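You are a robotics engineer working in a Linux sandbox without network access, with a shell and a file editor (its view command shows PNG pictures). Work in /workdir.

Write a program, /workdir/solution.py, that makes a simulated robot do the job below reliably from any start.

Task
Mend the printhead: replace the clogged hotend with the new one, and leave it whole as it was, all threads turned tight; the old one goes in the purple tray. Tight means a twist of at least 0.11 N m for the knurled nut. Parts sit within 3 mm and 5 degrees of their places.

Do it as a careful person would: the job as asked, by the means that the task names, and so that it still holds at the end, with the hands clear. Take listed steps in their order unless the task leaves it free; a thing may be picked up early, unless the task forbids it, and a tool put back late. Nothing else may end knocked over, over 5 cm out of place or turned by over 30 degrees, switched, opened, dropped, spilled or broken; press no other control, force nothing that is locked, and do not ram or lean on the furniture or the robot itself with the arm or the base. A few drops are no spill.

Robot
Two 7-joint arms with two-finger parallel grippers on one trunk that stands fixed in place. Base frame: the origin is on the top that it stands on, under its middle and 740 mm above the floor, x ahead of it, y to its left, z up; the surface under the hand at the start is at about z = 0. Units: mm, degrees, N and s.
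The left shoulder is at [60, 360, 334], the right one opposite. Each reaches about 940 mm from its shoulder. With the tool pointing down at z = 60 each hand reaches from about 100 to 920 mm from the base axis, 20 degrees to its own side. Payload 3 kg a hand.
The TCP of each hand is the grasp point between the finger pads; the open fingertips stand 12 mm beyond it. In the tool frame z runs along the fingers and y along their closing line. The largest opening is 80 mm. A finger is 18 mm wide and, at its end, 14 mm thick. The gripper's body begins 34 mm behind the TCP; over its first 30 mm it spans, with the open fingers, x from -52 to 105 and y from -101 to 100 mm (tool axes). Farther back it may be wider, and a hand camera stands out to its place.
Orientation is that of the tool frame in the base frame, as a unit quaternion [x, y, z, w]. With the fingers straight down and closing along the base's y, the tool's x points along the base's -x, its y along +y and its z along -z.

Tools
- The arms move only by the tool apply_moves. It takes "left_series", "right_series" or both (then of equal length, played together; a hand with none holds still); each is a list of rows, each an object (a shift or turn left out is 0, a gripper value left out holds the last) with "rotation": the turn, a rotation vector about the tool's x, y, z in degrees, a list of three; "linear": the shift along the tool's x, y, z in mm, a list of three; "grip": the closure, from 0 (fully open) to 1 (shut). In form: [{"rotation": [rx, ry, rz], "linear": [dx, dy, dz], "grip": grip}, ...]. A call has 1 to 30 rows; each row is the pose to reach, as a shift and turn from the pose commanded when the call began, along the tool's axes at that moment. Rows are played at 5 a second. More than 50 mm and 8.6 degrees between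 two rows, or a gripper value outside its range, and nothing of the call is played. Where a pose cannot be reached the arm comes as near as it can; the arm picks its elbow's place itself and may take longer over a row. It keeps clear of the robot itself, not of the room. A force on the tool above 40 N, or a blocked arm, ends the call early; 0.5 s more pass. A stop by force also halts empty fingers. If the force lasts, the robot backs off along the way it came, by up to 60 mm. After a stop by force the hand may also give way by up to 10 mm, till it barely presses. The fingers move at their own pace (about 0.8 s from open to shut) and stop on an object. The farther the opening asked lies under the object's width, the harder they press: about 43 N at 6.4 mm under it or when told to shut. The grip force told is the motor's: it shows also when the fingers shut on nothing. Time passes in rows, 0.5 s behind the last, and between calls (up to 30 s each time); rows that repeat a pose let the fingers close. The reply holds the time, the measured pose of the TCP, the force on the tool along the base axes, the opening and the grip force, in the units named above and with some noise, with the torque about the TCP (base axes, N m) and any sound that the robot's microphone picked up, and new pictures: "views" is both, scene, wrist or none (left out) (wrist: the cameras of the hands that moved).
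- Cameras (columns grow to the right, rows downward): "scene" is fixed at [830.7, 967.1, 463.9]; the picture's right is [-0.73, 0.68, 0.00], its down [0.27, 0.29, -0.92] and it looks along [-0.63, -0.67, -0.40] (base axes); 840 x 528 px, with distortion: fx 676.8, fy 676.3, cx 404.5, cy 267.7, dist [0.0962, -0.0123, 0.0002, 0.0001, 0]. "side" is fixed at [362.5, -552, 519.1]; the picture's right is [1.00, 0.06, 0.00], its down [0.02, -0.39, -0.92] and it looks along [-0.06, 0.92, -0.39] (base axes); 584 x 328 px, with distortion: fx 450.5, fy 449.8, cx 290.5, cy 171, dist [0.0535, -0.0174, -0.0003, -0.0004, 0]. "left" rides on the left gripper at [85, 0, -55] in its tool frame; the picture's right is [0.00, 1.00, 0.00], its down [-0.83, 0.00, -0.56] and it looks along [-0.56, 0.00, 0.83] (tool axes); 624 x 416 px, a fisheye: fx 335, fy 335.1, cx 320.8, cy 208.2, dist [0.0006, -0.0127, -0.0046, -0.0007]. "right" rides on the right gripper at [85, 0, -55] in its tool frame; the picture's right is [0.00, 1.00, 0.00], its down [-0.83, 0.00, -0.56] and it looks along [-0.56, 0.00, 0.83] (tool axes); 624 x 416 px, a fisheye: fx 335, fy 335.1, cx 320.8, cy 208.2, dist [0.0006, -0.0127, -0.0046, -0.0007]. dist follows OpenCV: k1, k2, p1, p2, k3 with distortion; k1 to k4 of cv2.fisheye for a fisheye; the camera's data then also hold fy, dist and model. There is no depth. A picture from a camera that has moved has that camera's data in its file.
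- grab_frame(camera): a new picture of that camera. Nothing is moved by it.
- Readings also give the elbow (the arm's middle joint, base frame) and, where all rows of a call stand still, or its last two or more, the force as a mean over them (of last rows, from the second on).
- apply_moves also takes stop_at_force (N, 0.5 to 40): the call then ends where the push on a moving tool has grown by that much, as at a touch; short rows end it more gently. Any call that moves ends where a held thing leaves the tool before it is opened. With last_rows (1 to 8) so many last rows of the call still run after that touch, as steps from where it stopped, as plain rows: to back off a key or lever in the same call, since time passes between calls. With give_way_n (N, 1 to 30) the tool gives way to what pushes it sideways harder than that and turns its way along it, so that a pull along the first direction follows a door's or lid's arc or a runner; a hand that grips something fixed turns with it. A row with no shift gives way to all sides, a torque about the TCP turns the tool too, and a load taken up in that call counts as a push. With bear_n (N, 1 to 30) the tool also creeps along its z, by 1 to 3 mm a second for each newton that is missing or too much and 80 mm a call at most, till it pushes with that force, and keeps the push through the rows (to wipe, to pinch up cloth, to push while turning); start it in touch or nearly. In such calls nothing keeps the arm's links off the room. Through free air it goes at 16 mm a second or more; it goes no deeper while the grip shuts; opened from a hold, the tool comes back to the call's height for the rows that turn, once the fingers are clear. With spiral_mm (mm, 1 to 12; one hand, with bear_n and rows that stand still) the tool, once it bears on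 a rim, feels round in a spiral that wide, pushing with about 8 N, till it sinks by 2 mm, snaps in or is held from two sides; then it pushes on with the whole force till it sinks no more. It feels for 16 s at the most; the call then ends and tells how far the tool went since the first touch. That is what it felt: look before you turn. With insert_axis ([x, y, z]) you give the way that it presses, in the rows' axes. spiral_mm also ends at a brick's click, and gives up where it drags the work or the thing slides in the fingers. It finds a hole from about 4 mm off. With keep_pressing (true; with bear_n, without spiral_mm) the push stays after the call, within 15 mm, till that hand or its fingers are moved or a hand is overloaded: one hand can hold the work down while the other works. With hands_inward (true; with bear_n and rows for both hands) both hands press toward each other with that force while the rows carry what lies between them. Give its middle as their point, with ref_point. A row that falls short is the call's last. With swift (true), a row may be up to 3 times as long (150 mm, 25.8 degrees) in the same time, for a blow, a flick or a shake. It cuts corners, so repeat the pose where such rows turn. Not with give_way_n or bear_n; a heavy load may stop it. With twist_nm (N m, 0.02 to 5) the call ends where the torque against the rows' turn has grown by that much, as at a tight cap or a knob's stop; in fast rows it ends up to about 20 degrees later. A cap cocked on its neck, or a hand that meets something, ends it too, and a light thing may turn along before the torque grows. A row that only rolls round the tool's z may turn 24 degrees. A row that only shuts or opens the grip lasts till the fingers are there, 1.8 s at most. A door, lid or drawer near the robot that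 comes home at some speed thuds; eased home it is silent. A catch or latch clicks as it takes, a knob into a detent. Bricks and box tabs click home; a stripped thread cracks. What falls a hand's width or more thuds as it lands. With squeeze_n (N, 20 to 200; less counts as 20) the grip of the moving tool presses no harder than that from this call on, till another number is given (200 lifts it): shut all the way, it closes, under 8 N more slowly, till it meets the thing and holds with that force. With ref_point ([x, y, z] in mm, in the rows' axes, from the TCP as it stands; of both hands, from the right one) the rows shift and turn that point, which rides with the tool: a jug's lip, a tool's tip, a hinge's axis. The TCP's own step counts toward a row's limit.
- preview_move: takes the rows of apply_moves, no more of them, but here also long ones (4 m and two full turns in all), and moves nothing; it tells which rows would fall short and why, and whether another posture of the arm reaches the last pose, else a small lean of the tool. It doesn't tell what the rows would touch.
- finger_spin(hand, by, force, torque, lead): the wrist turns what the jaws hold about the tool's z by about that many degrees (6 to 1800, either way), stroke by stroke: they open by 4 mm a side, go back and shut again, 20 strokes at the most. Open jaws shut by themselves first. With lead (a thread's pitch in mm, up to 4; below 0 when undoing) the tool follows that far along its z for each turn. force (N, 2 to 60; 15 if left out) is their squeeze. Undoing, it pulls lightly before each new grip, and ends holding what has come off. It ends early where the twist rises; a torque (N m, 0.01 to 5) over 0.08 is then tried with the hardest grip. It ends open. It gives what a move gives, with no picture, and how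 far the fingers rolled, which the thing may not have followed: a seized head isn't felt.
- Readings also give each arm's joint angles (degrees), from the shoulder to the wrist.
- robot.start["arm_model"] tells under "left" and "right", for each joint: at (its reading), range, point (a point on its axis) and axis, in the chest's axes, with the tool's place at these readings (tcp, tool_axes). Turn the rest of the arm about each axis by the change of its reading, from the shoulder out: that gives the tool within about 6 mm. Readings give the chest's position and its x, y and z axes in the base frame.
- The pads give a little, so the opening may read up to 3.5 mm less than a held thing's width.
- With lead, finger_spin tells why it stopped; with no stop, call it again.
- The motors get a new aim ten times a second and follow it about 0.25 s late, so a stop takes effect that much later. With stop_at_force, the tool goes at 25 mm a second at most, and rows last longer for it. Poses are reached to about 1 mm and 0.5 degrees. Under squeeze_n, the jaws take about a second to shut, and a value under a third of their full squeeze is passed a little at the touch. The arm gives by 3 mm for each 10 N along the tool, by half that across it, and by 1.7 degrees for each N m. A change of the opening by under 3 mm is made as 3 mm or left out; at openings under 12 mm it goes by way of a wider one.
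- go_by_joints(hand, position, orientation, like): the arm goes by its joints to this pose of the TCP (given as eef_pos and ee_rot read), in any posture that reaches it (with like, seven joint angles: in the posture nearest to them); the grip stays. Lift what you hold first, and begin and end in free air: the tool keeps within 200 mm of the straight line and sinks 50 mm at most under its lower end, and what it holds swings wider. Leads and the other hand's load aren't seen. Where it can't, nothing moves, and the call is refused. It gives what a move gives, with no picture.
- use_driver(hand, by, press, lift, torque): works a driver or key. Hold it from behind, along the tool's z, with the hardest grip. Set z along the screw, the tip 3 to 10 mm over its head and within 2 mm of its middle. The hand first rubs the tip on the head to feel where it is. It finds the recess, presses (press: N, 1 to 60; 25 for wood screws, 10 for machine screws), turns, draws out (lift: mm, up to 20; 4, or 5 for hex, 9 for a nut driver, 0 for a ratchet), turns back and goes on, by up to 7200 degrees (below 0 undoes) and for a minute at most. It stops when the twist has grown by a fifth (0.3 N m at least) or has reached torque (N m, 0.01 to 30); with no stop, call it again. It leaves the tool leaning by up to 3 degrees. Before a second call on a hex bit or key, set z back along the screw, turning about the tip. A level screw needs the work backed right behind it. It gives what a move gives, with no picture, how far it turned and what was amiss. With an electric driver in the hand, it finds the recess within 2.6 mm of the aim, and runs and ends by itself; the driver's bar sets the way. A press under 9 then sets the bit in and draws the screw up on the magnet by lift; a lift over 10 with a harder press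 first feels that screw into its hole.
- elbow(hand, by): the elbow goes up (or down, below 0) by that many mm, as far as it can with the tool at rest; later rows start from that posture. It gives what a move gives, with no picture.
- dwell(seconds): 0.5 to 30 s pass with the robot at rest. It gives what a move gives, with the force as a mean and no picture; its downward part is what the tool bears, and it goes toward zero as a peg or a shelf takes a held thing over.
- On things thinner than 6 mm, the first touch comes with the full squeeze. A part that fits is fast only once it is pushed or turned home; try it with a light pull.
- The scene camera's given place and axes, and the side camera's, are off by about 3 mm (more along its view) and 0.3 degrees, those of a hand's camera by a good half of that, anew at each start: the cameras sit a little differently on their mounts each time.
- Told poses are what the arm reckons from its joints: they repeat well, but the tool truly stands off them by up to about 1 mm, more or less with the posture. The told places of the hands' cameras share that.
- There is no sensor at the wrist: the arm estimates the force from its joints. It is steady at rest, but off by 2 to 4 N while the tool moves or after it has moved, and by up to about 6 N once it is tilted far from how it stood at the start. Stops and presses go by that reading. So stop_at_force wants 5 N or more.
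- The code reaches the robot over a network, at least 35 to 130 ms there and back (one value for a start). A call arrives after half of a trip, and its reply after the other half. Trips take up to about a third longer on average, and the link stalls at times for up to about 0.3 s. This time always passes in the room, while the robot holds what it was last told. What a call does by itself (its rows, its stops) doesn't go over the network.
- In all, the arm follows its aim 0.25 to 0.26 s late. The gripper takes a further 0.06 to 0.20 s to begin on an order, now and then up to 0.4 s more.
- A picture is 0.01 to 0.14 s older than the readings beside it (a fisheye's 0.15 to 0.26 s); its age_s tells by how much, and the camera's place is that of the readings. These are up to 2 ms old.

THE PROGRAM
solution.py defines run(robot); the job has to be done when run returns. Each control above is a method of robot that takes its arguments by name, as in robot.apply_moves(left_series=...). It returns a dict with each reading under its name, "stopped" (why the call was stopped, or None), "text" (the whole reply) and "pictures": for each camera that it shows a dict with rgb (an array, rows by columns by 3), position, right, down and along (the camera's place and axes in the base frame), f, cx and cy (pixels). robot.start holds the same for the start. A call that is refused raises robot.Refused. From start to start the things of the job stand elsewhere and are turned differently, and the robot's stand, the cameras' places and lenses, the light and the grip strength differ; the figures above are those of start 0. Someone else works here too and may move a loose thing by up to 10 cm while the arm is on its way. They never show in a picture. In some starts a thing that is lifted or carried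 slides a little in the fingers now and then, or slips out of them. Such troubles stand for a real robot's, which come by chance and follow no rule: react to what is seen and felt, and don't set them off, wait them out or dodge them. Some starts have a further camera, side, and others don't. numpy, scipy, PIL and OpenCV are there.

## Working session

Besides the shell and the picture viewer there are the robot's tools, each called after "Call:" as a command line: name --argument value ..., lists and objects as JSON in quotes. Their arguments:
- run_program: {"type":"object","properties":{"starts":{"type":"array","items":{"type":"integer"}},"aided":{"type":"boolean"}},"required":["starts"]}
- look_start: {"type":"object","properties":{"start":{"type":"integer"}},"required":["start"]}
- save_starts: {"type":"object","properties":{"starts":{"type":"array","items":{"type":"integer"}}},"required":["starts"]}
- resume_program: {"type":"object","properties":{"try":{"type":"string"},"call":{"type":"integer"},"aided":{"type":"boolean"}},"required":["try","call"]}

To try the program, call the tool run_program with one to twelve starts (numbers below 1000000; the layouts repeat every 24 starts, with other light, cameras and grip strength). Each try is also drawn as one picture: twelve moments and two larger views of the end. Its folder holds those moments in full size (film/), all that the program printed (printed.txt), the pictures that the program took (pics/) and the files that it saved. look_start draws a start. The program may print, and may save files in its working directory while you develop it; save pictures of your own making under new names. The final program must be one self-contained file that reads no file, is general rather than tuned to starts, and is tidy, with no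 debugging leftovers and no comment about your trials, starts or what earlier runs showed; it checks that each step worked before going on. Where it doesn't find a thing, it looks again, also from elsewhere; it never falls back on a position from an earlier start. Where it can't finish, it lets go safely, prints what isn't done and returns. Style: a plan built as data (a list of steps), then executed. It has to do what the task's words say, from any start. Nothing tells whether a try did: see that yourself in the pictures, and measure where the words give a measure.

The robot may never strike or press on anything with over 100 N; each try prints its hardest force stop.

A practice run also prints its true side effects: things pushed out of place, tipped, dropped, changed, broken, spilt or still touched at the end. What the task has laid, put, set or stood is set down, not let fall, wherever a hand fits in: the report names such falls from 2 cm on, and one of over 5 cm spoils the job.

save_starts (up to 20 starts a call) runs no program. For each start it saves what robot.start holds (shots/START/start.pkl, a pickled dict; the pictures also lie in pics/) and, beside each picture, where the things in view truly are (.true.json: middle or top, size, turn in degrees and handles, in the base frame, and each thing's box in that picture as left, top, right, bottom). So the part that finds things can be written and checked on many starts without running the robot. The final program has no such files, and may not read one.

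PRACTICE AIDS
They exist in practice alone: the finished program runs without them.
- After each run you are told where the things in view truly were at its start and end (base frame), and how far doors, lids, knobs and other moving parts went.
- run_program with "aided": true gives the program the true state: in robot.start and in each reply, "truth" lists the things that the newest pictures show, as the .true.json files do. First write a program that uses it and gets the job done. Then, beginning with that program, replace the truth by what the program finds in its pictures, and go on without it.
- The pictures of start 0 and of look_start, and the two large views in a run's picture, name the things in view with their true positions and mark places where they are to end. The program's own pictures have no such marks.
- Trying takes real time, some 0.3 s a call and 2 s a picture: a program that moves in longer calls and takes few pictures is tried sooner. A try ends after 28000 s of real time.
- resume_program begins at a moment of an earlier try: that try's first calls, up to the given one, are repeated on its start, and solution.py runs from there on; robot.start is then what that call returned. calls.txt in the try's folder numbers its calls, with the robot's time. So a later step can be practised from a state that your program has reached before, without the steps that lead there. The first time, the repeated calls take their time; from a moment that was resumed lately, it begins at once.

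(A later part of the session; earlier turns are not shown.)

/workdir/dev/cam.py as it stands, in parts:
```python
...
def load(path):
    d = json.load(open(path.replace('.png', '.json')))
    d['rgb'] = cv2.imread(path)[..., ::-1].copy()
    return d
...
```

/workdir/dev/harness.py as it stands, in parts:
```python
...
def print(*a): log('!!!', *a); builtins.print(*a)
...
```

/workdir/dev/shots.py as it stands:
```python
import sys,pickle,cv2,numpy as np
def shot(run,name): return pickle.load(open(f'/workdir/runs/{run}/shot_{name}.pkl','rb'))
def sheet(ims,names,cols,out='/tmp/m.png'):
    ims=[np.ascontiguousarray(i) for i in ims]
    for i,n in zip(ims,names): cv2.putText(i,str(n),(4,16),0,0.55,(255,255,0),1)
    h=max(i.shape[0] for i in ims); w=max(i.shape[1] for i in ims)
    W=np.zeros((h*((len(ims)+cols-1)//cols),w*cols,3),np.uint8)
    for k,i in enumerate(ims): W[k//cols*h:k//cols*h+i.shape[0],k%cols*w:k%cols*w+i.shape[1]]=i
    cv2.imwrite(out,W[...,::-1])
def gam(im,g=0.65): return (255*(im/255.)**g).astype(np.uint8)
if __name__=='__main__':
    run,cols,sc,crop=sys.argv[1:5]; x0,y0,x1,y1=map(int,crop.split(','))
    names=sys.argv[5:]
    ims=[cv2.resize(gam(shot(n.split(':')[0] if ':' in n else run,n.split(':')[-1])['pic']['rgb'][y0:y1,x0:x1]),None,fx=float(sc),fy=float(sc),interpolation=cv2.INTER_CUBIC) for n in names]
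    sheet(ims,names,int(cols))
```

```bash
cd /workdir; awk '/==== step 9/,0' runs/020_start187/log.txt | cut -c1-230 | head -90
```

```text
==== step 9 put the clogged hotend in the purple tray after call 296 clock 636.4 real 2981
298 638.5  0+ 3s l rise<travel<approach [345.3 626.7 154.7] n4 e[ 0.1 -0.1  0.3] F [-1  0 -2] w 61.2 0.0 [-76  -8  35 158  10  29 -13]
299 641.4  0+ 6s l swing<travel<approach [463.1 569.6 186.1] e[-0.1 -0.3 -0.1] dq[-4.  0.  4.  0. -1. -0.  1.] F [0 0 0] w 61.2 0.1 [-21  -2 -18 154 -72   0 -38]
300 644.2  0+ 6s l swing<travel<approach [322.8 461.8 151.4] e[-0.7  0.1  0.1] dq[-8. -1.  8. -0. -2.  0.  2.] F [1 0 0] w 61.2 0.1 [  33    2  -68  150 -155  -29  -62]
301 645.3  0+ 3s l swing<travel<approach [297.3 482.9 132.2] e[-0.2  0.2  0.2] F [ 1 -2  0] w 61.2 0.0 [  41   13  -77  150 -154  -29  -64]
303 646.3  0+ 2s l move<over<pull_off [297.4 482.9 132. ] n1 e[-0.1 -0.1  0. ] F [ 1 -1  0] w 61.2 0.0 [  41   13  -76  150 -154  -29  -64]
304 647.6  0+ 3s l grip<look<over [297.3 482.9 132. ] n1 e[-0.2 -0.1  0. ] F [ 1 -1  0] w 30.4 0.0 [  41   13  -76  150 -154  -29  -64]
      pic 25 look<over<pull_off
        match follow_head carriage q 0.96 [ 0.16 -0.69  0.    0.    0.    0.02] true d[0.1 0.3] dz 0.0 dyaw -0.4 tilt 0
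306 648.7  0+ 2s l move<straddle<pull_off [296.5 483.  132.1] n1 e[-0.3 -0.3 -0.1] F [ 2 -1  0] w 30.4 0.1 [  41   13  -77  150 -154  -29  -64]
307 653.4  0+ 9s l feel<straddle<pull_off [296.3 482.7  55. ] n20 e[-0.5  0.   0.5] F [0 0 0] w 30.4 0.0 [   5   20  -45  154 -128  -18  -93]
308 654.6  0+ 5s l grip<close_on<pull_off [296.1 482.2  55.1] n1 e[-0.6  0.5  0.4] F [0 0 1] w 20.6 24.6 [   5   20  -45  154 -128  -18  -93]
309 658.1  0+12s l feel<pull_off<discard [296.3 482.5 115.7] n14 e[-0.4  0.2 -0.2] F [ 0  0 -2] w 20.6 25.4 [  32   14  -69  151 -149  -27  -69]
311 659.1  0+ 3s l rise<pull_off<discard [296.2 482.5 132. ] n1 e[-0.5  0.2  0. ] F [-1  0 -2] w 20.6 25.2 [  40   12  -76  150 -155  -29  -63]
312 673.2 12+39s l swing<travel<approach [405.8 367.6 197.8] e[ -8.1  11.1 -13.7] dq[-2.  4.  1. -0. -1. -1.  0.] F [-1  0 -1] w 15.4 0.0 [  40   -9  -65  152 -135  -23  -76] heard: thud stopped (left hand): the held thing left th
!!! Trying to put the clogged hotend in the purple tray: the old hotend slipped out of the fingers
314 674.2  0+ 2s l rise<back_off<_run_code [405.8 367.4 211.2] n1 e[-0.1  0.1  0.3] F [ 0  0 -1] w 18.5 0.0 [  35  -11  -57  150 -142  -25  -68]
315 679.1  3+ 7s l swing<travel<find [426.2 352.7 324.4] e[-0.2  0.2 -0.2] F [ 0  0 -2] w 18.5 0.0 [  34  -32  -57  150 -141  -25  -68]
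316 681.7  0+ 4s l swing<travel<find [515.2 405.7 360.9] e[ 0.1 -0.5  0.5] F [ 0 -3  1] w 18.5 0.0 [ 11 -31 -26 157 -69  10 -69]
317 684.3  0+ 4s l swing<travel<find [393.3 398.9 230.3] e[-0.5  0.1  0.3] F [0 0 0] w 18.5 0.1 [-11 -29   5 164   4  45 -70]
318 685.7  0+ 2s l grip<look<find [393.5 399.  230.2] n1 e[ 0.3 -0.2 -0.2] F [0 0 0] w 80.1 0.1 [-11 -29   5 164   4  45 -70]
      pic 26 look<find<visit
        sightings old hotend [([415.0, 405.0], 180)]
320 691.5  3+ 7s l swing<travel<approach [369.5 394.1 497.7] e[ 0.2 -0.   0.2] F [ 0 -2  0] w 80.1 0.1 [-10 -74   4 164   2  45 -68]
321 695.5  0+ 7s l swing<travel<approach [438.3 455.9 237.2] e[-0.1 -0.1 -0.2] F [-1  0  0] w 80.1 0.0 [-65 -30  56 152  18  50  67]
322 697.0  0+ 2s l swing<travel<approach [416.7 406.4 154.8] e[-0.4 -0.5 -0.2] F [1 0 0] w 80.1 0.1 [-65  -9  56 152  20  50  66]
324 698.4  0+ 2s l move<visit<pick [417.3 406.8  59.4] n3 e[ 0.1 -0.1 -0.4] F [0 0 0] w 38.1 0.0 [-61  18  46 152 -12  32  88]
325 699.2  0+ 1s l grip<look<visit [417.1 406.9  59.5] n1 e[ 0.1  0.1 -0.4] F [0 0 0] w 38.1 0.1 [-61  17  46 152 -12  32  88]
      pic 27 look<visit<pick
        match best old hotend q 0.17 [1.62 2.24 0.02 0.   0.   1.41] true d[2.  0.4] dz 0.0 dyaw -19.6 tilt 0
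        sightings old hotend [([411.0, 405.0], -100)]
        match best old hotend q 0.16 [ 1.14  2.35 -0.08  0.    0.   -4.3 ] true d[-0.8 -1.7] dz -0.1 dyaw 54.7 tilt 0
        match best old hotend q 0.21 [-3.28 -3.05  0.03  0.    0.    5.88] true d[14.6  5.7] dz 0.0 dyaw -15.1 tilt 0
        match best old hotend q 0.29 [-3.3   0.27  0.03  0.    0.   -3.2 ] true d[11.2  9.3] dz 0.0 dyaw -24.2 tilt 0
        match best old hotend q 0.17 [ 0.47 -4.74  0.01  0.    0.   -4.46] true d[-0.5 14.3] dz 0.0 dyaw -25.5 tilt 0
        match best old hotend q 0.18 [ 1.94 -1.54 -0.07  0.    0.    2.08] true d[-6.4  4.2] dz -0.1 dyaw -18.9 tilt 0
        match best old hotend q 0.16 [-2.48 -4.76  0.04  0.    0.   -6.99] true d[2.6 0.4] dz 0.0 dyaw -28.0 tilt 0
        match best old hotend q 0.18 [-1.49 -3.98 -0.    0.    0.   -7.36] true d[ 9.6 -0.3] dz 0.0 dyaw -28.4 tilt 0
        match best old hotend q 0.27 [ 2.03 -3.15  0.17  0.    0.   -3.86] true d[ 9.6 12.5] dz 0.2 dyaw -28.1 tilt 0
!!! Trying to put the clogged hotend in the purple tray: the old hotend is not where it was
328 702.0  0+ 3s l rise<back_off<_run_code [416.9 407.  155.5] n4 e[-0.   0.3 -0.5] F [-1  1 -1] w 38.1 0.0 [-69 -10  60 152  21  51  65]
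329 707.1  4+ 8s l swing<travel<find [436.4 458.4 233.7] e[0.3 0.3 0.5] F [-1  0 -1] w 38.1 0.1 [-67 -30  58 152  19  50  66]
330 711.2  0+ 7s l swing<travel<find [407.2 445.  366.4] e[-0.   0.1  0.2] F [0 0 0] w 38.1 0.0 [-14 -50   0 163   0  45 -74]
331 712.7  0+ 3s l swing<travel<find [393.2 441.5 229.9] e[-0.5 -0.  -0.1] F [ 1 -1  1] w 38.1 0.0 [-15 -28   1 163   1  45 -74]
332 714.0  0+ 2s l grip<look<find [393.1 441.5 230. ] n1 e[ 0.3 -0.5 -0. ] F [ 1 -1  1] w 79.8 0.0 [-15 -28   1 163   1  44 -74]
      pic 28 look<find<visit
        sightings old hotend [([415.0, 402.0], -170)]
334 721.5  3+11s l swing<travel<approach [413.5 619.5 353.2] e[-0.4 -0.3 -0.3] F [ 0 -2 -1] w 79.8 0.0 [-10 -31 -23 150 -32  45  94]
335 723.2  0+ 3s l swing<travel<approach [414.6 401.4 155.2] e[ 0.  -0.6  0.2] F [ 0  0 -1] w 79.8 0.2 [  0 -12  -8 164  -4  28  96]
337 724.6  0+ 2s l move<visit<pick [414.1 401.4  59.5] n3 e[0.5 0.6 0. ] F [-1  0  1] w 38.5 0.2 [  0   9  -6 163   5   8  90]
338 725.5  0+ 1s l grip<look<visit [413.9 401.4  59.7] n1 e[ 0.4  0.8 -0.2] F [-1  0  1] w 38.5 0.0 [  1   9  -6 163   5   8  90]
      pic 29 look<visit<pick
        match best old hotend q 0.22 [-1.64 -1.01 -0.07  0.    0.    4.19] true d[4.1 0.6] dz -0.1 dyaw -6.8 tilt 0
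        sightings old hotend [([414.0, 399.0], -110)]
        match best old hotend q 0.13 [ 3.32 -5.07 -0.07  0.    0.    3.87] true d[-5.9 -7.7] dz -0.1 dyaw 52.9 tilt 0
        match best old hotend q 0.18 [ 3.04 -3.33 -0.22  0.    0.    8.43] true d[6.9 2. ] dz -0.2 dyaw -2.6 tilt 0
        match best old hotend q 0.25 [2.25 5.16 0.07 0.   0.   2.76] true d[5.5 0.8] dz 0.1 dyaw -8.2 tilt 0
        match best old hotend q 0.19 [-4.19 -0.9  -0.01  0.    0.   -0.34] true d[2.9 7.9] dz -0.0 dyaw -11.3 tilt 0
        match best old hotend q 0.26 [-4.94  1.35  0.08  0.    0.    4.  ] true d[-0.2 -1.1] dz 0.1 dyaw -7.0 tilt 0
        match best old hotend q 0.17 [-2.5   2.98  0.04  0.    0.   -8.84] true d[  2.5 -10. ] dz 0.0 dyaw -19.8 tilt 0
        match best old hotend q 0.20 [-2.27 -4.06  0.12  0.    0.   -0.79] true d[ 8.5 -3.1] dz 0.1 dyaw -11.8 tilt 0
        match best old hotend q 0.45 [-1.19 -0.24  0.04  0.    0.    7.7 ] true d[ 0.5 -0.7] dz 0.0 dyaw 0.7 tilt 0
341 729.5  0+ 4s l move<visit<pick [412.4 403.8  60. ] n2 e[ 0.1 -0.3 -0.6] F [ 1 -1  0] w 38.5 0.0 [-21   9  18 161  44  10  65]
342 730.4  0+ 2s l grip<look<visit [412.2 403.9  59.9] n1 e[-0.1 -0.2 -0.6] F [ 1 -1  0] w 38.5 0.0 [-20   9  17 161  44  10  65]
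      pic 30 look<visit<pick
        match best old hotend q 0.61 [-0.24 -0.64 -0.13  0.    0.   -0.28] true d[ 0.5 -0. ] dz -0.1 dyaw 0.4 tilt 0
        sightings old hotend [([410.0, 405.0], 20)]
        match best old hotend q 0.22 [ 5.03 -4.36 -0.02  0.    0.   -4.86] true d[ 5.6 -6.9] dz -0.0 dyaw 174.1 tilt 0
        match best old hotend q 0.62 [-0.01 -0.01 -0.13  0.    0.    0.  ] true d[ 0.5 -0. ] dz -0.1 dyaw 0.4 tilt 0
344 731.8  0+ 3s l move<straddle<pick [412.2 404.   59.8] n1 e[ 0.4  0.  -0.4] F [ 1 -1  0] w 38.5 0.1 [-20   9  17 161  44  10  65]
345 734.6  0+ 6s l feel<straddle<pick [411.8 404.3  29.9] n12 e[ 1.4  0.3 -8.4] F [-2 -2  4] w 38.5 0.0 [-23  17  21 158  50   4  58] stopped in row 11 (left hand): the force on the tool changed by as much as was asked; the comman
!!! Trying to put the clogged hotend in the purple tray: the fingers do not get round the old hotend
347 736.6  0+ 4s l rise<back_off<_run_code [411.5 404.4 155.2] n6 e[-0.3  0.6 -0.3] F [-1  0 -2] w 38.5 0.0 [-20 -13  13 165  27  29  80]
349 742.4  0+ 2s l move<visit<pick [411.5 404.4  58.9] n3 e[-0.4  0.6  0.4] F [ 0 -1  1] w 38.5 0.0 [-18   9  15 161  46  10  63]
350 743.3  0+ 2s l grip<look<visit [411.3 404.3  59.2] n1 e[-0.3  0.8  0.1] F [ 0 -1  0] w 38.5 0.1 [-18   9  15 161  46  10  63]
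      pic 31 look<visit<pick
        match best old hotend q 0.59 [0.03 0.31 0.45 0.   0.   0.16] true d[ 0.6 -0.4] dz 0.5 dyaw 0.6 tilt 0
        sightings old hotend [([416.0, 396.0], -90)]
        match best old hotend q 0.14 [-0.01  4.88  0.16  0.    0.   -2.6 ] true d[ 6.  -9.5] dz 0.2 dyaw 66.4 tilt 0
        match best old hotend q 0.59 [ 0.    0.02  0.47  0.    0.   -0.01] true d[ 0.6 -0.4] dz 0.5 dyaw 0.6 tilt 0
352 744.7  0+ 2s l move<straddle<pick [412.8 404.1  59.1] n1 e[ 0.3 -0.6  0.3] F [-1  0  0] w 38.5 0.0 [-18   9  15 161  46  10  63]
353 747.2  0+ 6s l feel<straddle<pick [411.8 404.4  30.6] n12 e[ 1.3  0.2 -9.2] F [-1  0  1] w 38.5 0.0 [-21  17  19 158  53   5  56] stopped in row 9 (left hand): the force on the tool changed by as much as was asked; the command
!!! Trying to put the clogged hotend in the purple tray: the fingers do not get round the old hotend
355 749.0  0+ 4s l rise<back_off<_run_code [411.6 403.8 155.3] n5 e[ 0.2  0.6 -0.3] F [ 0 -1  0] w 38.5 0.1 [-17 -13  10 165  26  28  81]
357 754.9  0+ 3s l move<visit<pick [412.7 404.2  58.9] n3 e[ 0.1 -0.5  0.5] F [-1 -1  0] w 38.5 0.0 [-15   9  12 160  47  10  62]
358 755.8  0+ 2s l grip<look<visit [412.5 404.1  59.3] n1 e[ 0.2 -0.3  0.1] F [-1 -1  0] w 38.5 0.0 [-15   9  12 160  47  10  62]
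      pic 32 look<visit<pick
        match best old hotend q 0.57 [-0.09 -0.2  -0.    0.    0.   -0.37] true d[0.5 0. ] dz 0.0 dyaw 0.2 tilt 0
        sightings old hotend [([419.0, 390.0], -140)]
        match best old hotend q 0.18 [-4.62  3.89 -0.01  0.    0.   -9.53] true d[ 12.  -12.8] dz -0.0 dyaw 9.5 tilt 0
```

```bash
cd /workdir; cat > dev/t1.py <<'E'
from lib import *
for run in ('018_start168','018_start187','018_start171','020_start187'):
    for f in sorted(glob.glob(f'/workdir/runs/{run}/shot_*.pkl'),key=lambda f:int(f.split('_')[-1][:-4])):
        s=pickle.load(open(f,'rb')); n='clogged hotend' if run.startswith('020') else 'new hotend'
        t=[t for t in s['truth'] or [] if t['name']==n]
        if t and norm(np.array(t[0]['centre'])-s['p'])<90: print(run,f.split('_')[-1],s['p'].round(),t[0])
E
python3 dev/t1.py | cut -c1-260
```

```text
018_start168 17.pkl [223. 350.  59.] {'name': 'new hotend', 'centre': [226.0, 354.0, 11.0], 'size': [22.0, 63.0, 22.0], 'yaw': 117.0, 'tilt': 0, 'foot_top_z': [0.0, 22.0]}
018_start168 18.pkl [225. 350.  60.] {'name': 'new hotend', 'centre': [226.0, 354.0, 11.0], 'size': [22.0, 63.0, 22.0], 'yaw': 117.0, 'tilt': 0, 'foot_top_z': [0.0, 22.0]}
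018_start168 20.pkl [324. 339.  60.] {'name': 'new hotend', 'centre': [323.0, 336.0, 11.0], 'size': [22.0, 63.0, 22.0], 'yaw': -148.0, 'tilt': 95, 'foot_top_z': [-1.0, 23.0]}
018_start168 21.pkl [398. 337.  59.] {'name': 'new hotend', 'centre': [395.0, 338.0, 11.0], 'size': [22.0, 63.0, 22.0], 'yaw': 77.0, 'tilt': 98, 'foot_top_z': [-1.0, 23.0]}
018_start168 22.pkl [399. 338.  60.] {'name': 'new hotend', 'centre': [395.0, 338.0, 11.0], 'size': [22.0, 63.0, 22.0], 'yaw': 77.0, 'tilt': 98, 'foot_top_z': [-1.0, 23.0]}
018_start168 23.pkl [328. 505. 141.] {'name': 'new hotend', 'centre': [325.0, 504.0, 130.0], 'size': [22.0, 63.0, 22.0], 'yaw': 112.0, 'tilt': 98, 'foot_top_z': [118.0, 142.0]}
018_start168 25.pkl [241. 608.  60.] {'name': 'new hotend', 'centre': [243.0, 605.0, 11.0], 'size': [22.0, 63.0, 22.0], 'yaw': 52.0, 'tilt': 0, 'foot_top_z': [0.0, 22.0]}
018_start168 26.pkl [243. 608.  60.] {'name': 'new hotend', 'centre': [243.0, 605.0, 11.0], 'size': [22.0, 63.0, 22.0], 'yaw': 52.0, 'tilt': 0, 'foot_top_z': [0.0, 22.0]}
018_start168 27.pkl [403. 338.  59.] {'name': 'new hotend', 'centre': [403.0, 335.0, 11.0], 'size': [22.0, 63.0, 22.0], 'yaw': 52.0, 'tilt': 0, 'foot_top_z': [0.0, 22.0]}
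018_start168 28.pkl [400. 337.  60.] {'name': 'new hotend', 'centre': [403.0, 335.0, 11.0], 'size': [22.0, 63.0, 22.0], 'yaw': 52.0, 'tilt': 0, 'foot_top_z': [0.0, 22.0]}
018_start168 29.pkl [ 86. 178. 156.] {'name': 'new hotend', 'centre': [87.0, 181.0, 143.0], 'size': [22.0, 63.0, 22.0], 'yaw': 160.0, 'tilt': 5, 'foot_top_z': [131.0, 155.0]}
018_start168 30.pkl [351. 314.  60.] {'name': 'new hotend', 'centre': [352.0, 318.0, 11.0], 'size': [22.0, 63.0, 22.0], 'yaw': 160.0, 'tilt': 0, 'foot_top_z': [0.0, 22.0]}
018_start168 31.pkl [351. 316.  60.] {'name': 'new hotend', 'centre': [352.0, 318.0, 11.0], 'size': [22.0, 63.0, 22.0], 'yaw': 160.0, 'tilt': 0, 'foot_top_z': [0.0, 22.0]}
018_start168 32.pkl [399. 338.  60.] {'name': 'new hotend', 'centre': [400.0, 340.0, 11.0], 'size': [22.0, 63.0, 22.0], 'yaw': 159.0, 'tilt': 0, 'foot_top_z': [0.0, 22.0]}
018_start168 33.pkl [398. 338.  59.] {'name': 'new hotend', 'centre': [400.0, 340.0, 11.0], 'size': [22.0, 63.0, 22.0], 'yaw': 159.0, 'tilt': 0, 'foot_top_z': [0.0, 22.0]}
018_start168 34.pkl [328. 505. 140.] {'name': 'new hotend', 'centre': [325.0, 503.0, 130.0], 'size': [22.0, 63.0, 22.0], 'yaw': -69.0, 'tilt': 0, 'foot_top_z': [119.0, 141.0]}
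018_start168 35.pkl [472. 650.  58.] {'name': 'new hotend', 'centre': [470.0, 648.0, 11.0], 'size': [22.0, 63.0, 22.0], 'yaw': -69.0, 'tilt': 0, 'foot_top_z': [0.0, 22.0]}
018_start187 17.pkl [176. 289.  56.] {'name': 'new hotend', 'centre': [166.0, 289.0, 11.0], 'size': [22.0, 63.0, 22.0], 'yaw': -72.0, 'tilt': 0, 'foot_top_z': [0.0, 22.0]}
018_start187 18.pkl [174. 287.  59.] {'name': 'new hotend', 'centre': [166.0, 289.0, 11.0], 'size': [22.0, 63.0, 22.0], 'yaw': -72.0, 'tilt': 0, 'foot_top_z': [0.0, 22.0]}
018_start187 19.pkl [173. 289.  59.] {'name': 'new hotend', 'centre': [166.0, 289.0, 11.0], 'size': [22.0, 63.0, 22.0], 'yaw': -72.0, 'tilt': 0, 'foot_top_z': [0.0, 22.0]}
018_start187 20.pkl [183.  28.  58.] {'name': 'new hotend', 'centre': [176.0, 25.0, 11.0], 'size': [22.0, 63.0, 22.0], 'yaw': -48.0, 'tilt': 0, 'foot_top_z': [0.0, 22.0]}
018_start187 21.pkl [178.  28.  59.] {'name': 'new hotend', 'centre': [176.0, 25.0, 11.0], 'size': [22.0, 63.0, 22.0], 'yaw': -48.0, 'tilt': 0, 'foot_top_z': [0.0, 22.0]}
018_start187 22.pkl [298. 483. 140.] {'name': 'new hotend', 'centre': [294.0, 483.0, 129.0], 'size': [22.0, 63.0, 22.0], 'yaw': -99.0, 'tilt': 7, 'foot_top_z': [116.0, 141.0]}
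018_start187 24.pkl [252. 631.  59.] {'name': 'new hotend', 'centre': [253.0, 627.0, 11.0], 'size': [22.0, 63.0, 22.0], 'yaw': -96.0, 'tilt': 99, 'foot_top_z': [-1.0, 24.0]}
018_start171 17.pkl [336. 314.  60.] {'name': 'new hotend', 'centre': [341.0, 315.0, 11.0], 'size': [22.0, 63.0, 22.0], 'yaw': 131.0, 'tilt': 0, 'foot_top_z': [0.0, 22.0]}
018_start171 18.pkl [340. 314.  59.] {'name': 'new hotend', 'centre': [342.0, 316.0, 11.0], 'size': [22.0, 63.0, 22.0], 'yaw': 130.0, 'tilt': 0, 'foot_top_z': [0.0, 22.0]}
018_start171 19.pkl [340. 315.  59.] {'name': 'new hotend', 'centre': [342.0, 317.0, 11.0], 'size': [22.0, 63.0, 22.0], 'yaw': 130.0, 'tilt': 0, 'foot_top_z': [0.0, 22.0]}
018_start171 20.pkl [342. 316.  59.] {'name': 'new hotend', 'centre': [343.0, 317.0, 11.0], 'size': [22.0, 63.0, 22.0], 'yaw': 129.0, 'tilt': 0, 'foot_top_z': [0.0, 22.0]}
018_start171 21.pkl [342. 316.  59.] {'name': 'new hotend', 'centre': [344.0, 318.0, 11.0], 'size': [22.0, 63.0, 22.0], 'yaw': 128.0, 'tilt': 0, 'foot_top_z': [0.0, 22.0]}
018_start171 22.pkl [343. 317.  60.] {'name': 'new hotend', 'centre': [344.0, 318.0, 11.0], 'size': [22.0, 63.0, 22.0], 'yaw': 128.0, 'tilt': 0, 'foot_top_z': [0.0, 22.0]}
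018_start171 23.pkl [343. 317.  60.] {'name': 'new hotend', 'centre': [344.0, 319.0, 11.0], 'size': [22.0, 63.0, 22.0], 'yaw': 128.0, 'tilt': 0, 'foot_top_z': [0.0, 22.0]}
018_start171 24.pkl [343. 318.  59.] {'name': 'new hotend', 'centre': [345.0, 319.0, 11.0], 'size': [22.0, 63.0, 22.0], 'yaw': 128.0, 'tilt': 0, 'foot_top_z': [0.0, 22.0]}
018_start171 25.pkl [343. 317.  59.] {'name': 'new hotend', 'centre': [345.0, 319.0, 11.0], 'size': [22.0, 63.0, 22.0], 'yaw': 127.0, 'tilt': 0, 'foot_top_z': [0.0, 22.0]}
018_start171 26.pkl [344. 318.  59.] {'name': 'new hotend', 'centre': [346.0, 320.0, 11.0], 'size': [22.0, 63.0, 22.0], 'yaw': 127.0, 'tilt': 0, 'foot_top_z': [0.0, 22.0]}
018_start171 27.pkl [344. 319.  59.] {'name': 'new hotend', 'centre': [346.0, 320.0, 11.0], 'size': [22.0, 63.0, 22.0], 'yaw': 126.0, 'tilt': 0, 'foot_top_z': [0.0, 22.0]}
018_start171 28.pkl [345. 320.  59.] {'name': 'new hotend', 'centre': [347.0, 320.0, 11.0], 'size': [22.0, 63.0, 22.0], 'yaw': 126.0, 'tilt': 0, 'foot_top_z': [0.0, 22.0]}
018_start171 29.pkl [346. 320.  60.] {'name': 'new hotend', 'centre': [348.0, 321.0, 11.0], 'size': [22.0, 63.0, 22.0], 'yaw': 126.0, 'tilt': 0, 'foot_top_z': [0.0, 22.0]}
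018_start171 30.pkl [347. 320.  60.] {'name': 'new hotend', 'centre': [348.0, 321.0, 11.0], 'size': [22.0, 63.0, 22.0], 'yaw': 125.0, 'tilt': 0, 'foot_top_z': [0.0, 22.0]}
018_start171 31.pkl [347. 320.  59.] {'name': 'new hotend', 'centre': [349.0, 322.0, 11.0], 'size': [22.0, 63.0, 22.0], 'yaw': 124.0, 'tilt': 0, 'foot_top_z': [0.0, 22.0]}
018_start171 32.pkl [348. 320.  60.] {'name': 'new hotend', 'centre': [349.0, 322.0, 11.0], 'size': [22.0, 63.0, 22.0], 'yaw': 124.0, 'tilt': 0, 'foot_top_z': [0.0, 22.0]}
018_start171 33.pkl [348. 321.  59.] {'name': 'new hotend', 'centre': [350.0, 323.0, 11.0], 'size': [22.0, 63.0, 22.0], 'yaw': 124.0, 'tilt': 0, 'foot_top_z': [0.0, 22.0]}
018_start171 34.pkl [348. 322.  59.] {'name': 'new hotend', 'centre': [350.0, 323.0, 11.0], 'size': [22.0, 63.0, 22.0], 'yaw': 124.0, 'tilt': 0, 'foot_top_z': [0.0, 22.0]}
018_start171 35.pkl [348. 322.  59.] {'name': 'new hotend', 'centre': [350.0, 323.0, 11.0], 'size': [22.0, 63.0, 22.0], 'yaw': 123.0, 'tilt': 0, 'foot_top_z': [0.0, 22.0]}
018_start171 36.pkl [349. 322.  59.] {'name': 'new hotend', 'centre': [351.0, 323.0, 11.0], 'size': [22.0, 63.0, 22.0], 'yaw': 123.0, 'tilt': 0, 'foot_top_z': [0.0, 22.0]}
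018_start171 37.pkl [349. 322.  59.] {'name': 'new hotend', 'centre': [352.0, 324.0, 11.0], 'size': [22.0, 63.0, 22.0], 'yaw': 122.0, 'tilt': 0, 'foot_top_z': [0.0, 22.0]}
018_start171 38.pkl [351. 323.  60.] {'name': 'new hotend', 'centre': [354.0, 324.0, 11.0], 'size': [22.0, 63.0, 22.0], 'yaw': 122.0, 'tilt': 0, 'foot_top_z': [0.0, 22.0]}
018_start171 39.pkl [352. 322.  60.] {'name': 'new hotend', 'centre': [355.0, 324.0, 11.0], 'size': [22.0, 63.0, 22.0], 'yaw': 122.0, 'tilt': 0, 'foot_top_z': [0.0, 22.0]}
018_start171 40.pkl [353. 323.  59.] {'name': 'new hotend', 'centre': [354.0, 324.0, 11.0], 'size': [22.0, 63.0, 22.0], 'yaw': 121.0, 'tilt': 0, 'foot_top_z': [0.0, 22.0]}
018_start171 41.pkl [353. 323.  59.] {'name': 'new hotend', 'centre': [355.0, 324.0, 11.0], 'size': [22.0, 63.0, 22.0], 'yaw': 121.0, 'tilt': 0, 'foot_top_z': [0.0, 22.0]}
018_start171 42.pkl [353. 323.  59.] {'name': 'new hotend', 'centre': [355.0, 324.0, 11.0], 'size': [22.0, 63.0, 22.0], 'yaw': 121.0, 'tilt': 0, 'foot_top_z': [0.0, 22.0]}
020_start187 7.pkl [295. 484. 132.] {'name': 'clogged hotend', 'centre': [294.0, 484.0, 45.0], 'size': [22.0, 63.0, 22.0], 'yaw': -99.0, 'tilt': 0, 'foot_top_z': [34.0, 56.0]}
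020_start187 8.pkl [297. 483. 132.] {'name': 'clogged hotend', 'centre': [294.0, 484.0, 45.0], 'size': [22.0, 63.0, 22.0], 'yaw': -99.0, 'tilt': 0, 'foot_top_z': [34.0, 56.0]}
020_start187 9.pkl [297. 484. 132.] {'name': 'clogged hotend', 'centre': [294.0, 484.0, 45.0], 'size': [22.0, 63.0, 22.0], 'yaw': -99.0, 'tilt': 0, 'foot_top_z': [34.0, 56.0]}
020_start187 10.pkl [297. 483. 132.] {'name': 'clogged hotend', 'centre': [294.0, 484.0, 45.0], 'size': [22.0, 63.0, 22.0], 'yaw': -99.0, 'tilt': 0, 'foot_top_z': [34.0, 56.0]}
020_start187 15.pkl [297. 482. 132.] {'name': 'clogged hotend', 'centre': [293.0, 483.0, 45.0], 'size': [22.0, 63.0, 22.0], 'yaw': -98.0, 'tilt': 0, 'foot_top_z': [34.0, 56.0]}
020_start187 17.pkl [297. 482. 132.] {'name': 'clogged hotend', 'centre': [293.0, 483.0, 45.0], 'size': [22.0, 63.0, 22.0], 'yaw': -98.0, 'tilt': 0, 'foot_top_z': [34.0, 56.0]}
020_start187 19.pkl [296. 482. 132.] {'name': 'clogged hotend', 'centre': [293.0, 483.0, 45.0], 'size': [22.0, 63.0, 22.0], 'yaw': -98.0, 'tilt': 0, 'foot_top_z': [34.0, 56.0]}
020_start187 21.pkl [274. 486. 132.] {'name': 'clogged hotend', 'centre': [293.0, 483.0, 45.0], 'size': [22.0, 63.0, 22.0], 'yaw': -98.0, 'tilt': 0, 'foot_top_z': [34.0, 56.0]}
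020_start187 23.pkl [316. 479. 132.] {'name': 'clogged hotend', 'centre': [293.0, 483.0, 45.0], 'size': [22.0, 63.0, 22.0], 'yaw': -98.0, 'tilt': 0, 'foot_top_z': [34.0, 56.0]}
020_start187 25.pkl [297. 483. 132.] {'name': 'clogged hotend', 'centre': [293.0, 483.0, 45.0], 'size': [22.0, 63.0, 22.0], 'yaw': -98.0, 'tilt': 0, 'foot_top_z': [34.0, 56.0]}
020_start187 27.pkl [417. 407.  60.] {'name': 'clogged hotend', 'centre': [411.0, 406.0, 11.0], 'size': [22.0, 63.0, 22.0], 'yaw': -159.0, 'tilt': 0, 'foot_top_z': [0.0, 22.0]}
020_start187 29.pkl [414. 401.  60.] {'name': 'clogged hotend', 'centre': [411.0, 406.0, 11.0], 'size': [22.0, 63.0, 22.0], 'yaw': -159.0, 'tilt': 0, 'foot_top_z': [0.0, 22.0]}
020_start187 30.pkl [412. 404.  60.] {'name': 'clogged hotend', 'centre': [411.0, 406.0, 11.0], 'size': [22.0, 63.0, 22.0], 'yaw': -159.0, 'tilt': 0, 'foot_top_z': [0.0, 22.0]}
020_start187 31.pkl [411. 404.  59.] {'name': 'clogged hotend', 'centre': [411.0, 406.0, 11.0], 'size': [22.0, 63.0, 22.0], 'yaw': -159.0, 'tilt': 0, 'foot_top_z': [0.0, 22.0]}
020_start187 32.pkl [412. 404.  59.] {'name': 'clogged hotend', 'centre': [411.0, 406.0, 11.0], 'size': [22.0, 63.0, 22.0], 'yaw': -159.0, 'tilt': 0, 'foot_top_z': [0.0, 22.0]}
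020_start187 33.pkl [412. 405.  60.] {'name': 'clogged hotend', 'centre': [411.0, 406.0, 11.0], 'size': [22.0, 63.0, 22.0], 'yaw': -159.0, 'tilt': 0, 'foot_top_z': [0.0, 22.0]}
020_start187 34.pkl [412. 405.  59.] {'name': 'clogged hotend', 'centre': [411.0, 406.0, 11.0], 'size': [22.0, 63.0, 22.0], 'yaw': -159.0, 'tilt': 0, 'foot_top_z': [0.0, 22.0]}
020_start187 35.pkl [412. 405.  60.] {'name': 'clogged hotend', 'centre': [411.0, 406.0, 11.0], 'size': [22.0, 63.0, 22.0], 'yaw': -159.0, 'tilt': 0, 'foot_top_z': [0.0, 22.0]}
```

```bash
cd /workdir; python3 dev/shots.py 018_start168 4 2 200,70,440,300 18 20 21 22 26 28 018_start187:24 018_start187:21
```

```text
(no output)
```

View /tmp/m.png

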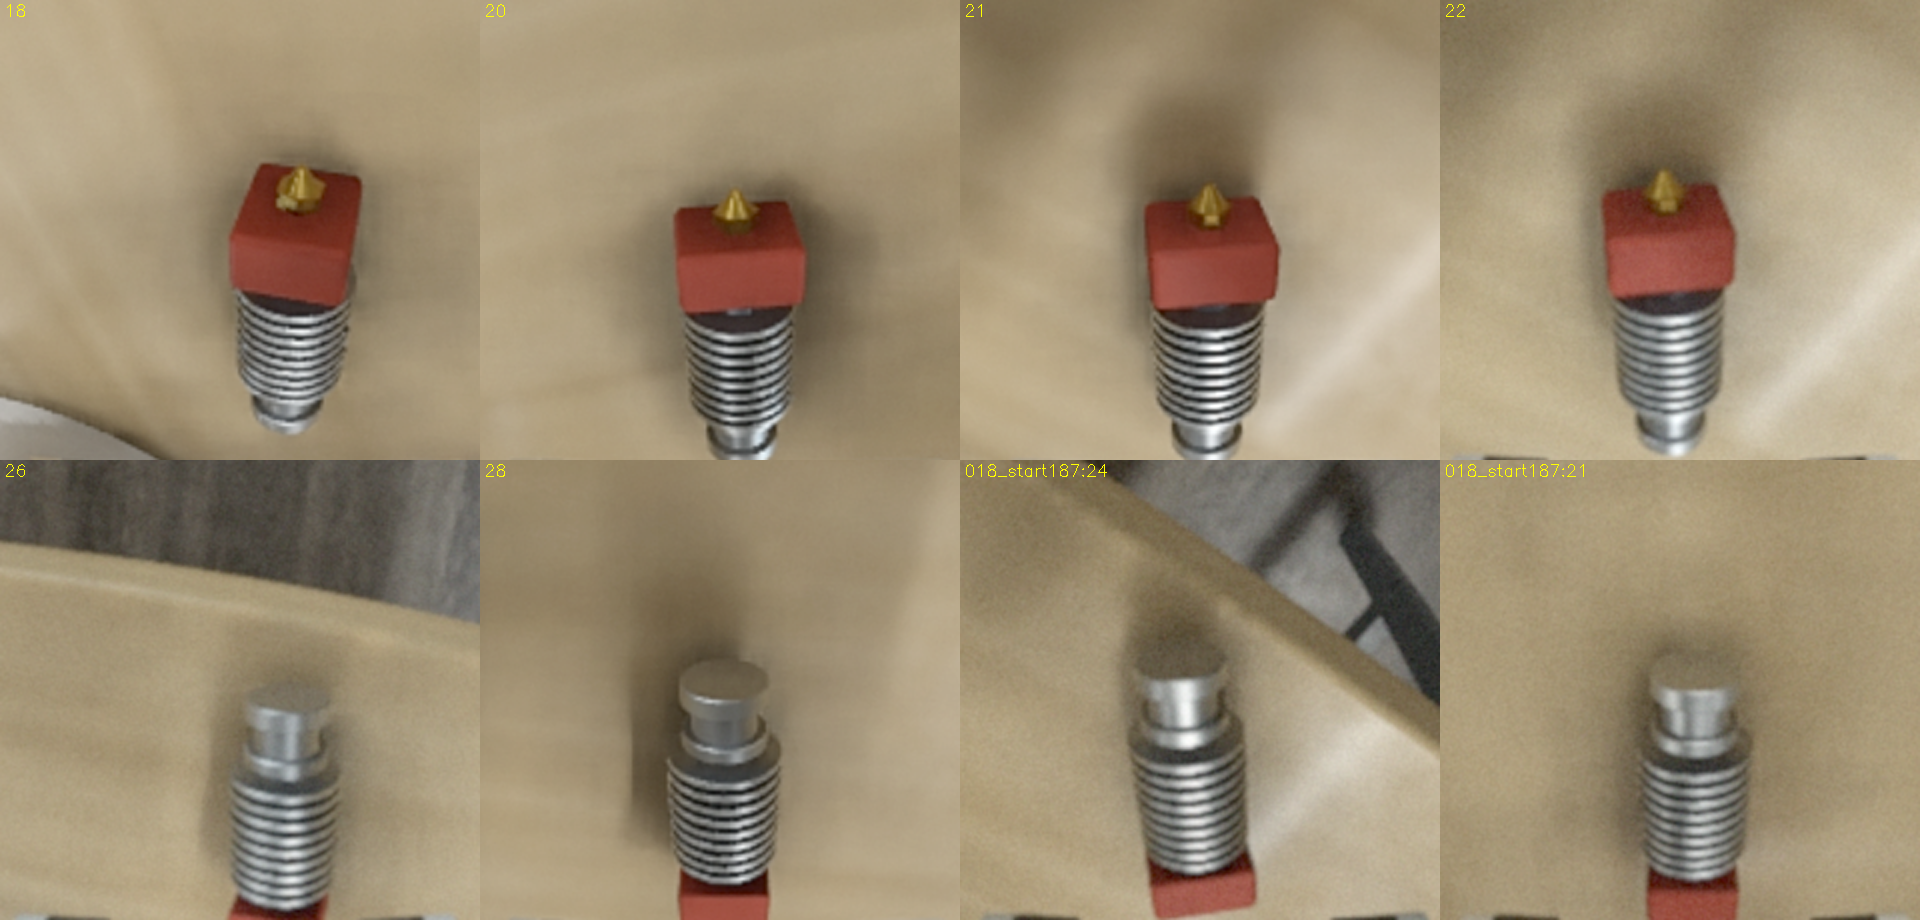

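```bash
cd /workdir; grep -c REFUSED runs/020_start*/log.txt; awk '/==== step 2/,/==== step 3/' runs/020_start187/log.txt | grep -v "strokes\|match\|pic " | sed 's/e\[[^]]*\]//; s/F \[[^]]*\]//; s/<travel<approach//' | cut -c1-150 | head -60
```

```text
runs/020_start168/log.txt:0
runs/020_start187/log.txt:83
runs/020_start364/log.txt:0
runs/020_start388/log.txt:0
==== step 2 undo the front nut after call 56 clock 107.6 real 279
 57 111.6  2+ 8s l swing [273.8 467.  132.1]   w 59.8 0.1 [-112   13   94  156  152  -28  -32]
 59 112.6  0+ 2s l move<over<undo [274.  467.  132.2] n1   w 59.8 0.1 [-112   13   94  156  152  -28  -32]
 60 113.9  0+ 4s l grip<look<over [273.9 467.  132.2] n1   w 25.9 0.0 [-112   13   94  156  152  -28  -32]
 62 115.0  0+ 2s l move<straddle<undo [273.7 466.6 132.1] n1   w 25.9 0.1 [-112   14   95  156  151  -28  -29]
 63 117.7  0+ 6s l feel<straddle<undo [274.  466.3 106.5] n10   w 25.9 0.1 [-94  14  78 157 144 -24 -22]
 75 178.8  0+15s l feel<comes_off<undo [274.1 465.8 120.3] n6   w 17.5 18.6 [-91   7  70 154 165 -24  62]
 77 183.3  0+ 3s l rise [274.3 466.7 131.6] n1   w 17.5 17.6 [-109    7   87  154  165  -26   62]
 78 184.5  0+ 5s l swing [261.1 512.9 143. ]  dq[ 4.  0. -4.  0. -1. -0.  1.]  w 17.5 18.5 [-104   -3   83  154  159  -26   63]
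   REFUSED swing [ -39.   -6.    1.  157.    0.   29. -149.] it found no way there; nothing moved
   REFUSED swing [-71. -15.  42. 156.  79.   1. -43.] it found no way there; nothing moved
   REFUSED swing [-73.  -6.  44. 156.  84.  -0. -37.] it found no way there; nothing moved
 79 186.9  0+ 6s l swing [245.  575.2 194.1]   w 17.5 18.3 [-104  -25   83  155  158  -26   64]
   REFUSED swing [-71. -16.  42. 156.  79.   1. -43.] it found no way there; nothing moved
!!! Trying to undo the front nut: the left arm finds no way
   REFUSED swing [-71. -16.  42. 156.  79.   1. -25.] it found no way there; nothing moved
 80 191.9  0+ 3s l swing [239.2 596.1 225.3]   w 17.5 17.8 [-104  -34   84  155  156  -27   66]
   REFUSED swing [-71. -21.  42. 156.  79.   1. -25.] it found no way there; nothing moved
 81 193.3  0+ 4s l swing [235.1 611.7 260.3]   w 17.5 18.9 [-103  -43   84  155  154  -27   69]
   REFUSED swing [-71. -25.  42. 156.  78.   1. -24.] it found no way there; nothing moved
 82 194.6  0+ 4s l swing [232.  621.4 297.2]   w 17.5 18.5 [-103  -52   85  156  152  -28   71]
   REFUSED swing [-71. -30.  42. 156.  77.   1. -23.] it found no way there; nothing moved
!!! Trying to undo the front nut: the left arm finds no way
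   REFUSED swing [-72. -28.  42. 155.  76.   1. -54.] it found no way there; nothing moved
 83 199.8  0+ 5s l swing [231.1 624.1 335.5]   w 17.5 18.2 [-103  -62   85  156  152  -28   71]
   REFUSED swing [-72. -33.  42. 155.  76.   1. -54.] it found no way there; nothing moved
 84 201.2  0+ 4s l swing [230.7 620.8 373.2]   w 17.5 18.8 [-103  -72   85  156  151  -28   72]
   REFUSED swing [-72. -38.  43. 155.  76.   1. -54.] it found no way there; nothing moved
 85 202.6  0+ 4s l swing [231.8 611.3 410.4]   w 17.5 18.7 [-103  -81   86  157  149  -28   74]
   REFUSED swing [-72. -43.  43. 155.  76.   1. -54.] it found no way there; nothing moved
!!! Trying to undo the front nut: the left arm finds no way
   REFUSED swing [-78. -48.  44. 162.  75.   0.  83.] it found no way there; nothing moved
 86 207.7  0+ 4s l swing [235.1 594.7 445. ]   w 17.5 18.5 [-102  -91   86  157  147  -28   77]
   REFUSED swing [-78. -53.  44. 162.  75.   0.  83.] it found no way there; nothing moved
 87 209.8  0+ 6s l swing [403.4 638.8 450.7]   w 17.5 18.6 [-90 -60  64 152 112   4  93]
 88 213.3  0+14s l swing [272.7 626.4 154.8]   w 17.5 18.6 [-54 -15   3 167   1  28  91]
 90 214.3  0+ 3s l move<lower<set_down [272.8 626.5 154.9] n1   w 17.5 18.4 [-54 -15   3 167   1  28  91]
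 91 215.7  0+ 5s l move<lower<set_down [272.5 626.5  46.1] n3   w 17.5 18.4 [-53  11   1 165  -4   4  95]
 92 218.6  0+ 9s l feel<lower<set_down [272.9 627.3  13.6] n11   w 17.5 18.5 [-52  19  -1 162  -4  -2  95]
 93 219.7  0+ 3s l grip<let_go<set_down [272.9 627.3  13.5] n1   w 27.3 0.0 [-52  19  -1 162  -4  -2  95]
 94 220.6  0+ 2s l move<set_down<put_aside [271.9 626.6  51.1] n1   w 27.3 0.0 [-53  10   1 165  -3   6  94]
 95 222.2  0+ 3s l grip<look<set_down [273.6 627.2  51.3] n1   w 27.3 0.2 [-53  10   1 165  -3   6  94]
        sightings front nut [([273.0, 625.0], 0)]
==== step 3 undo the rear nut after call 96 clock 222.2 real 951
```

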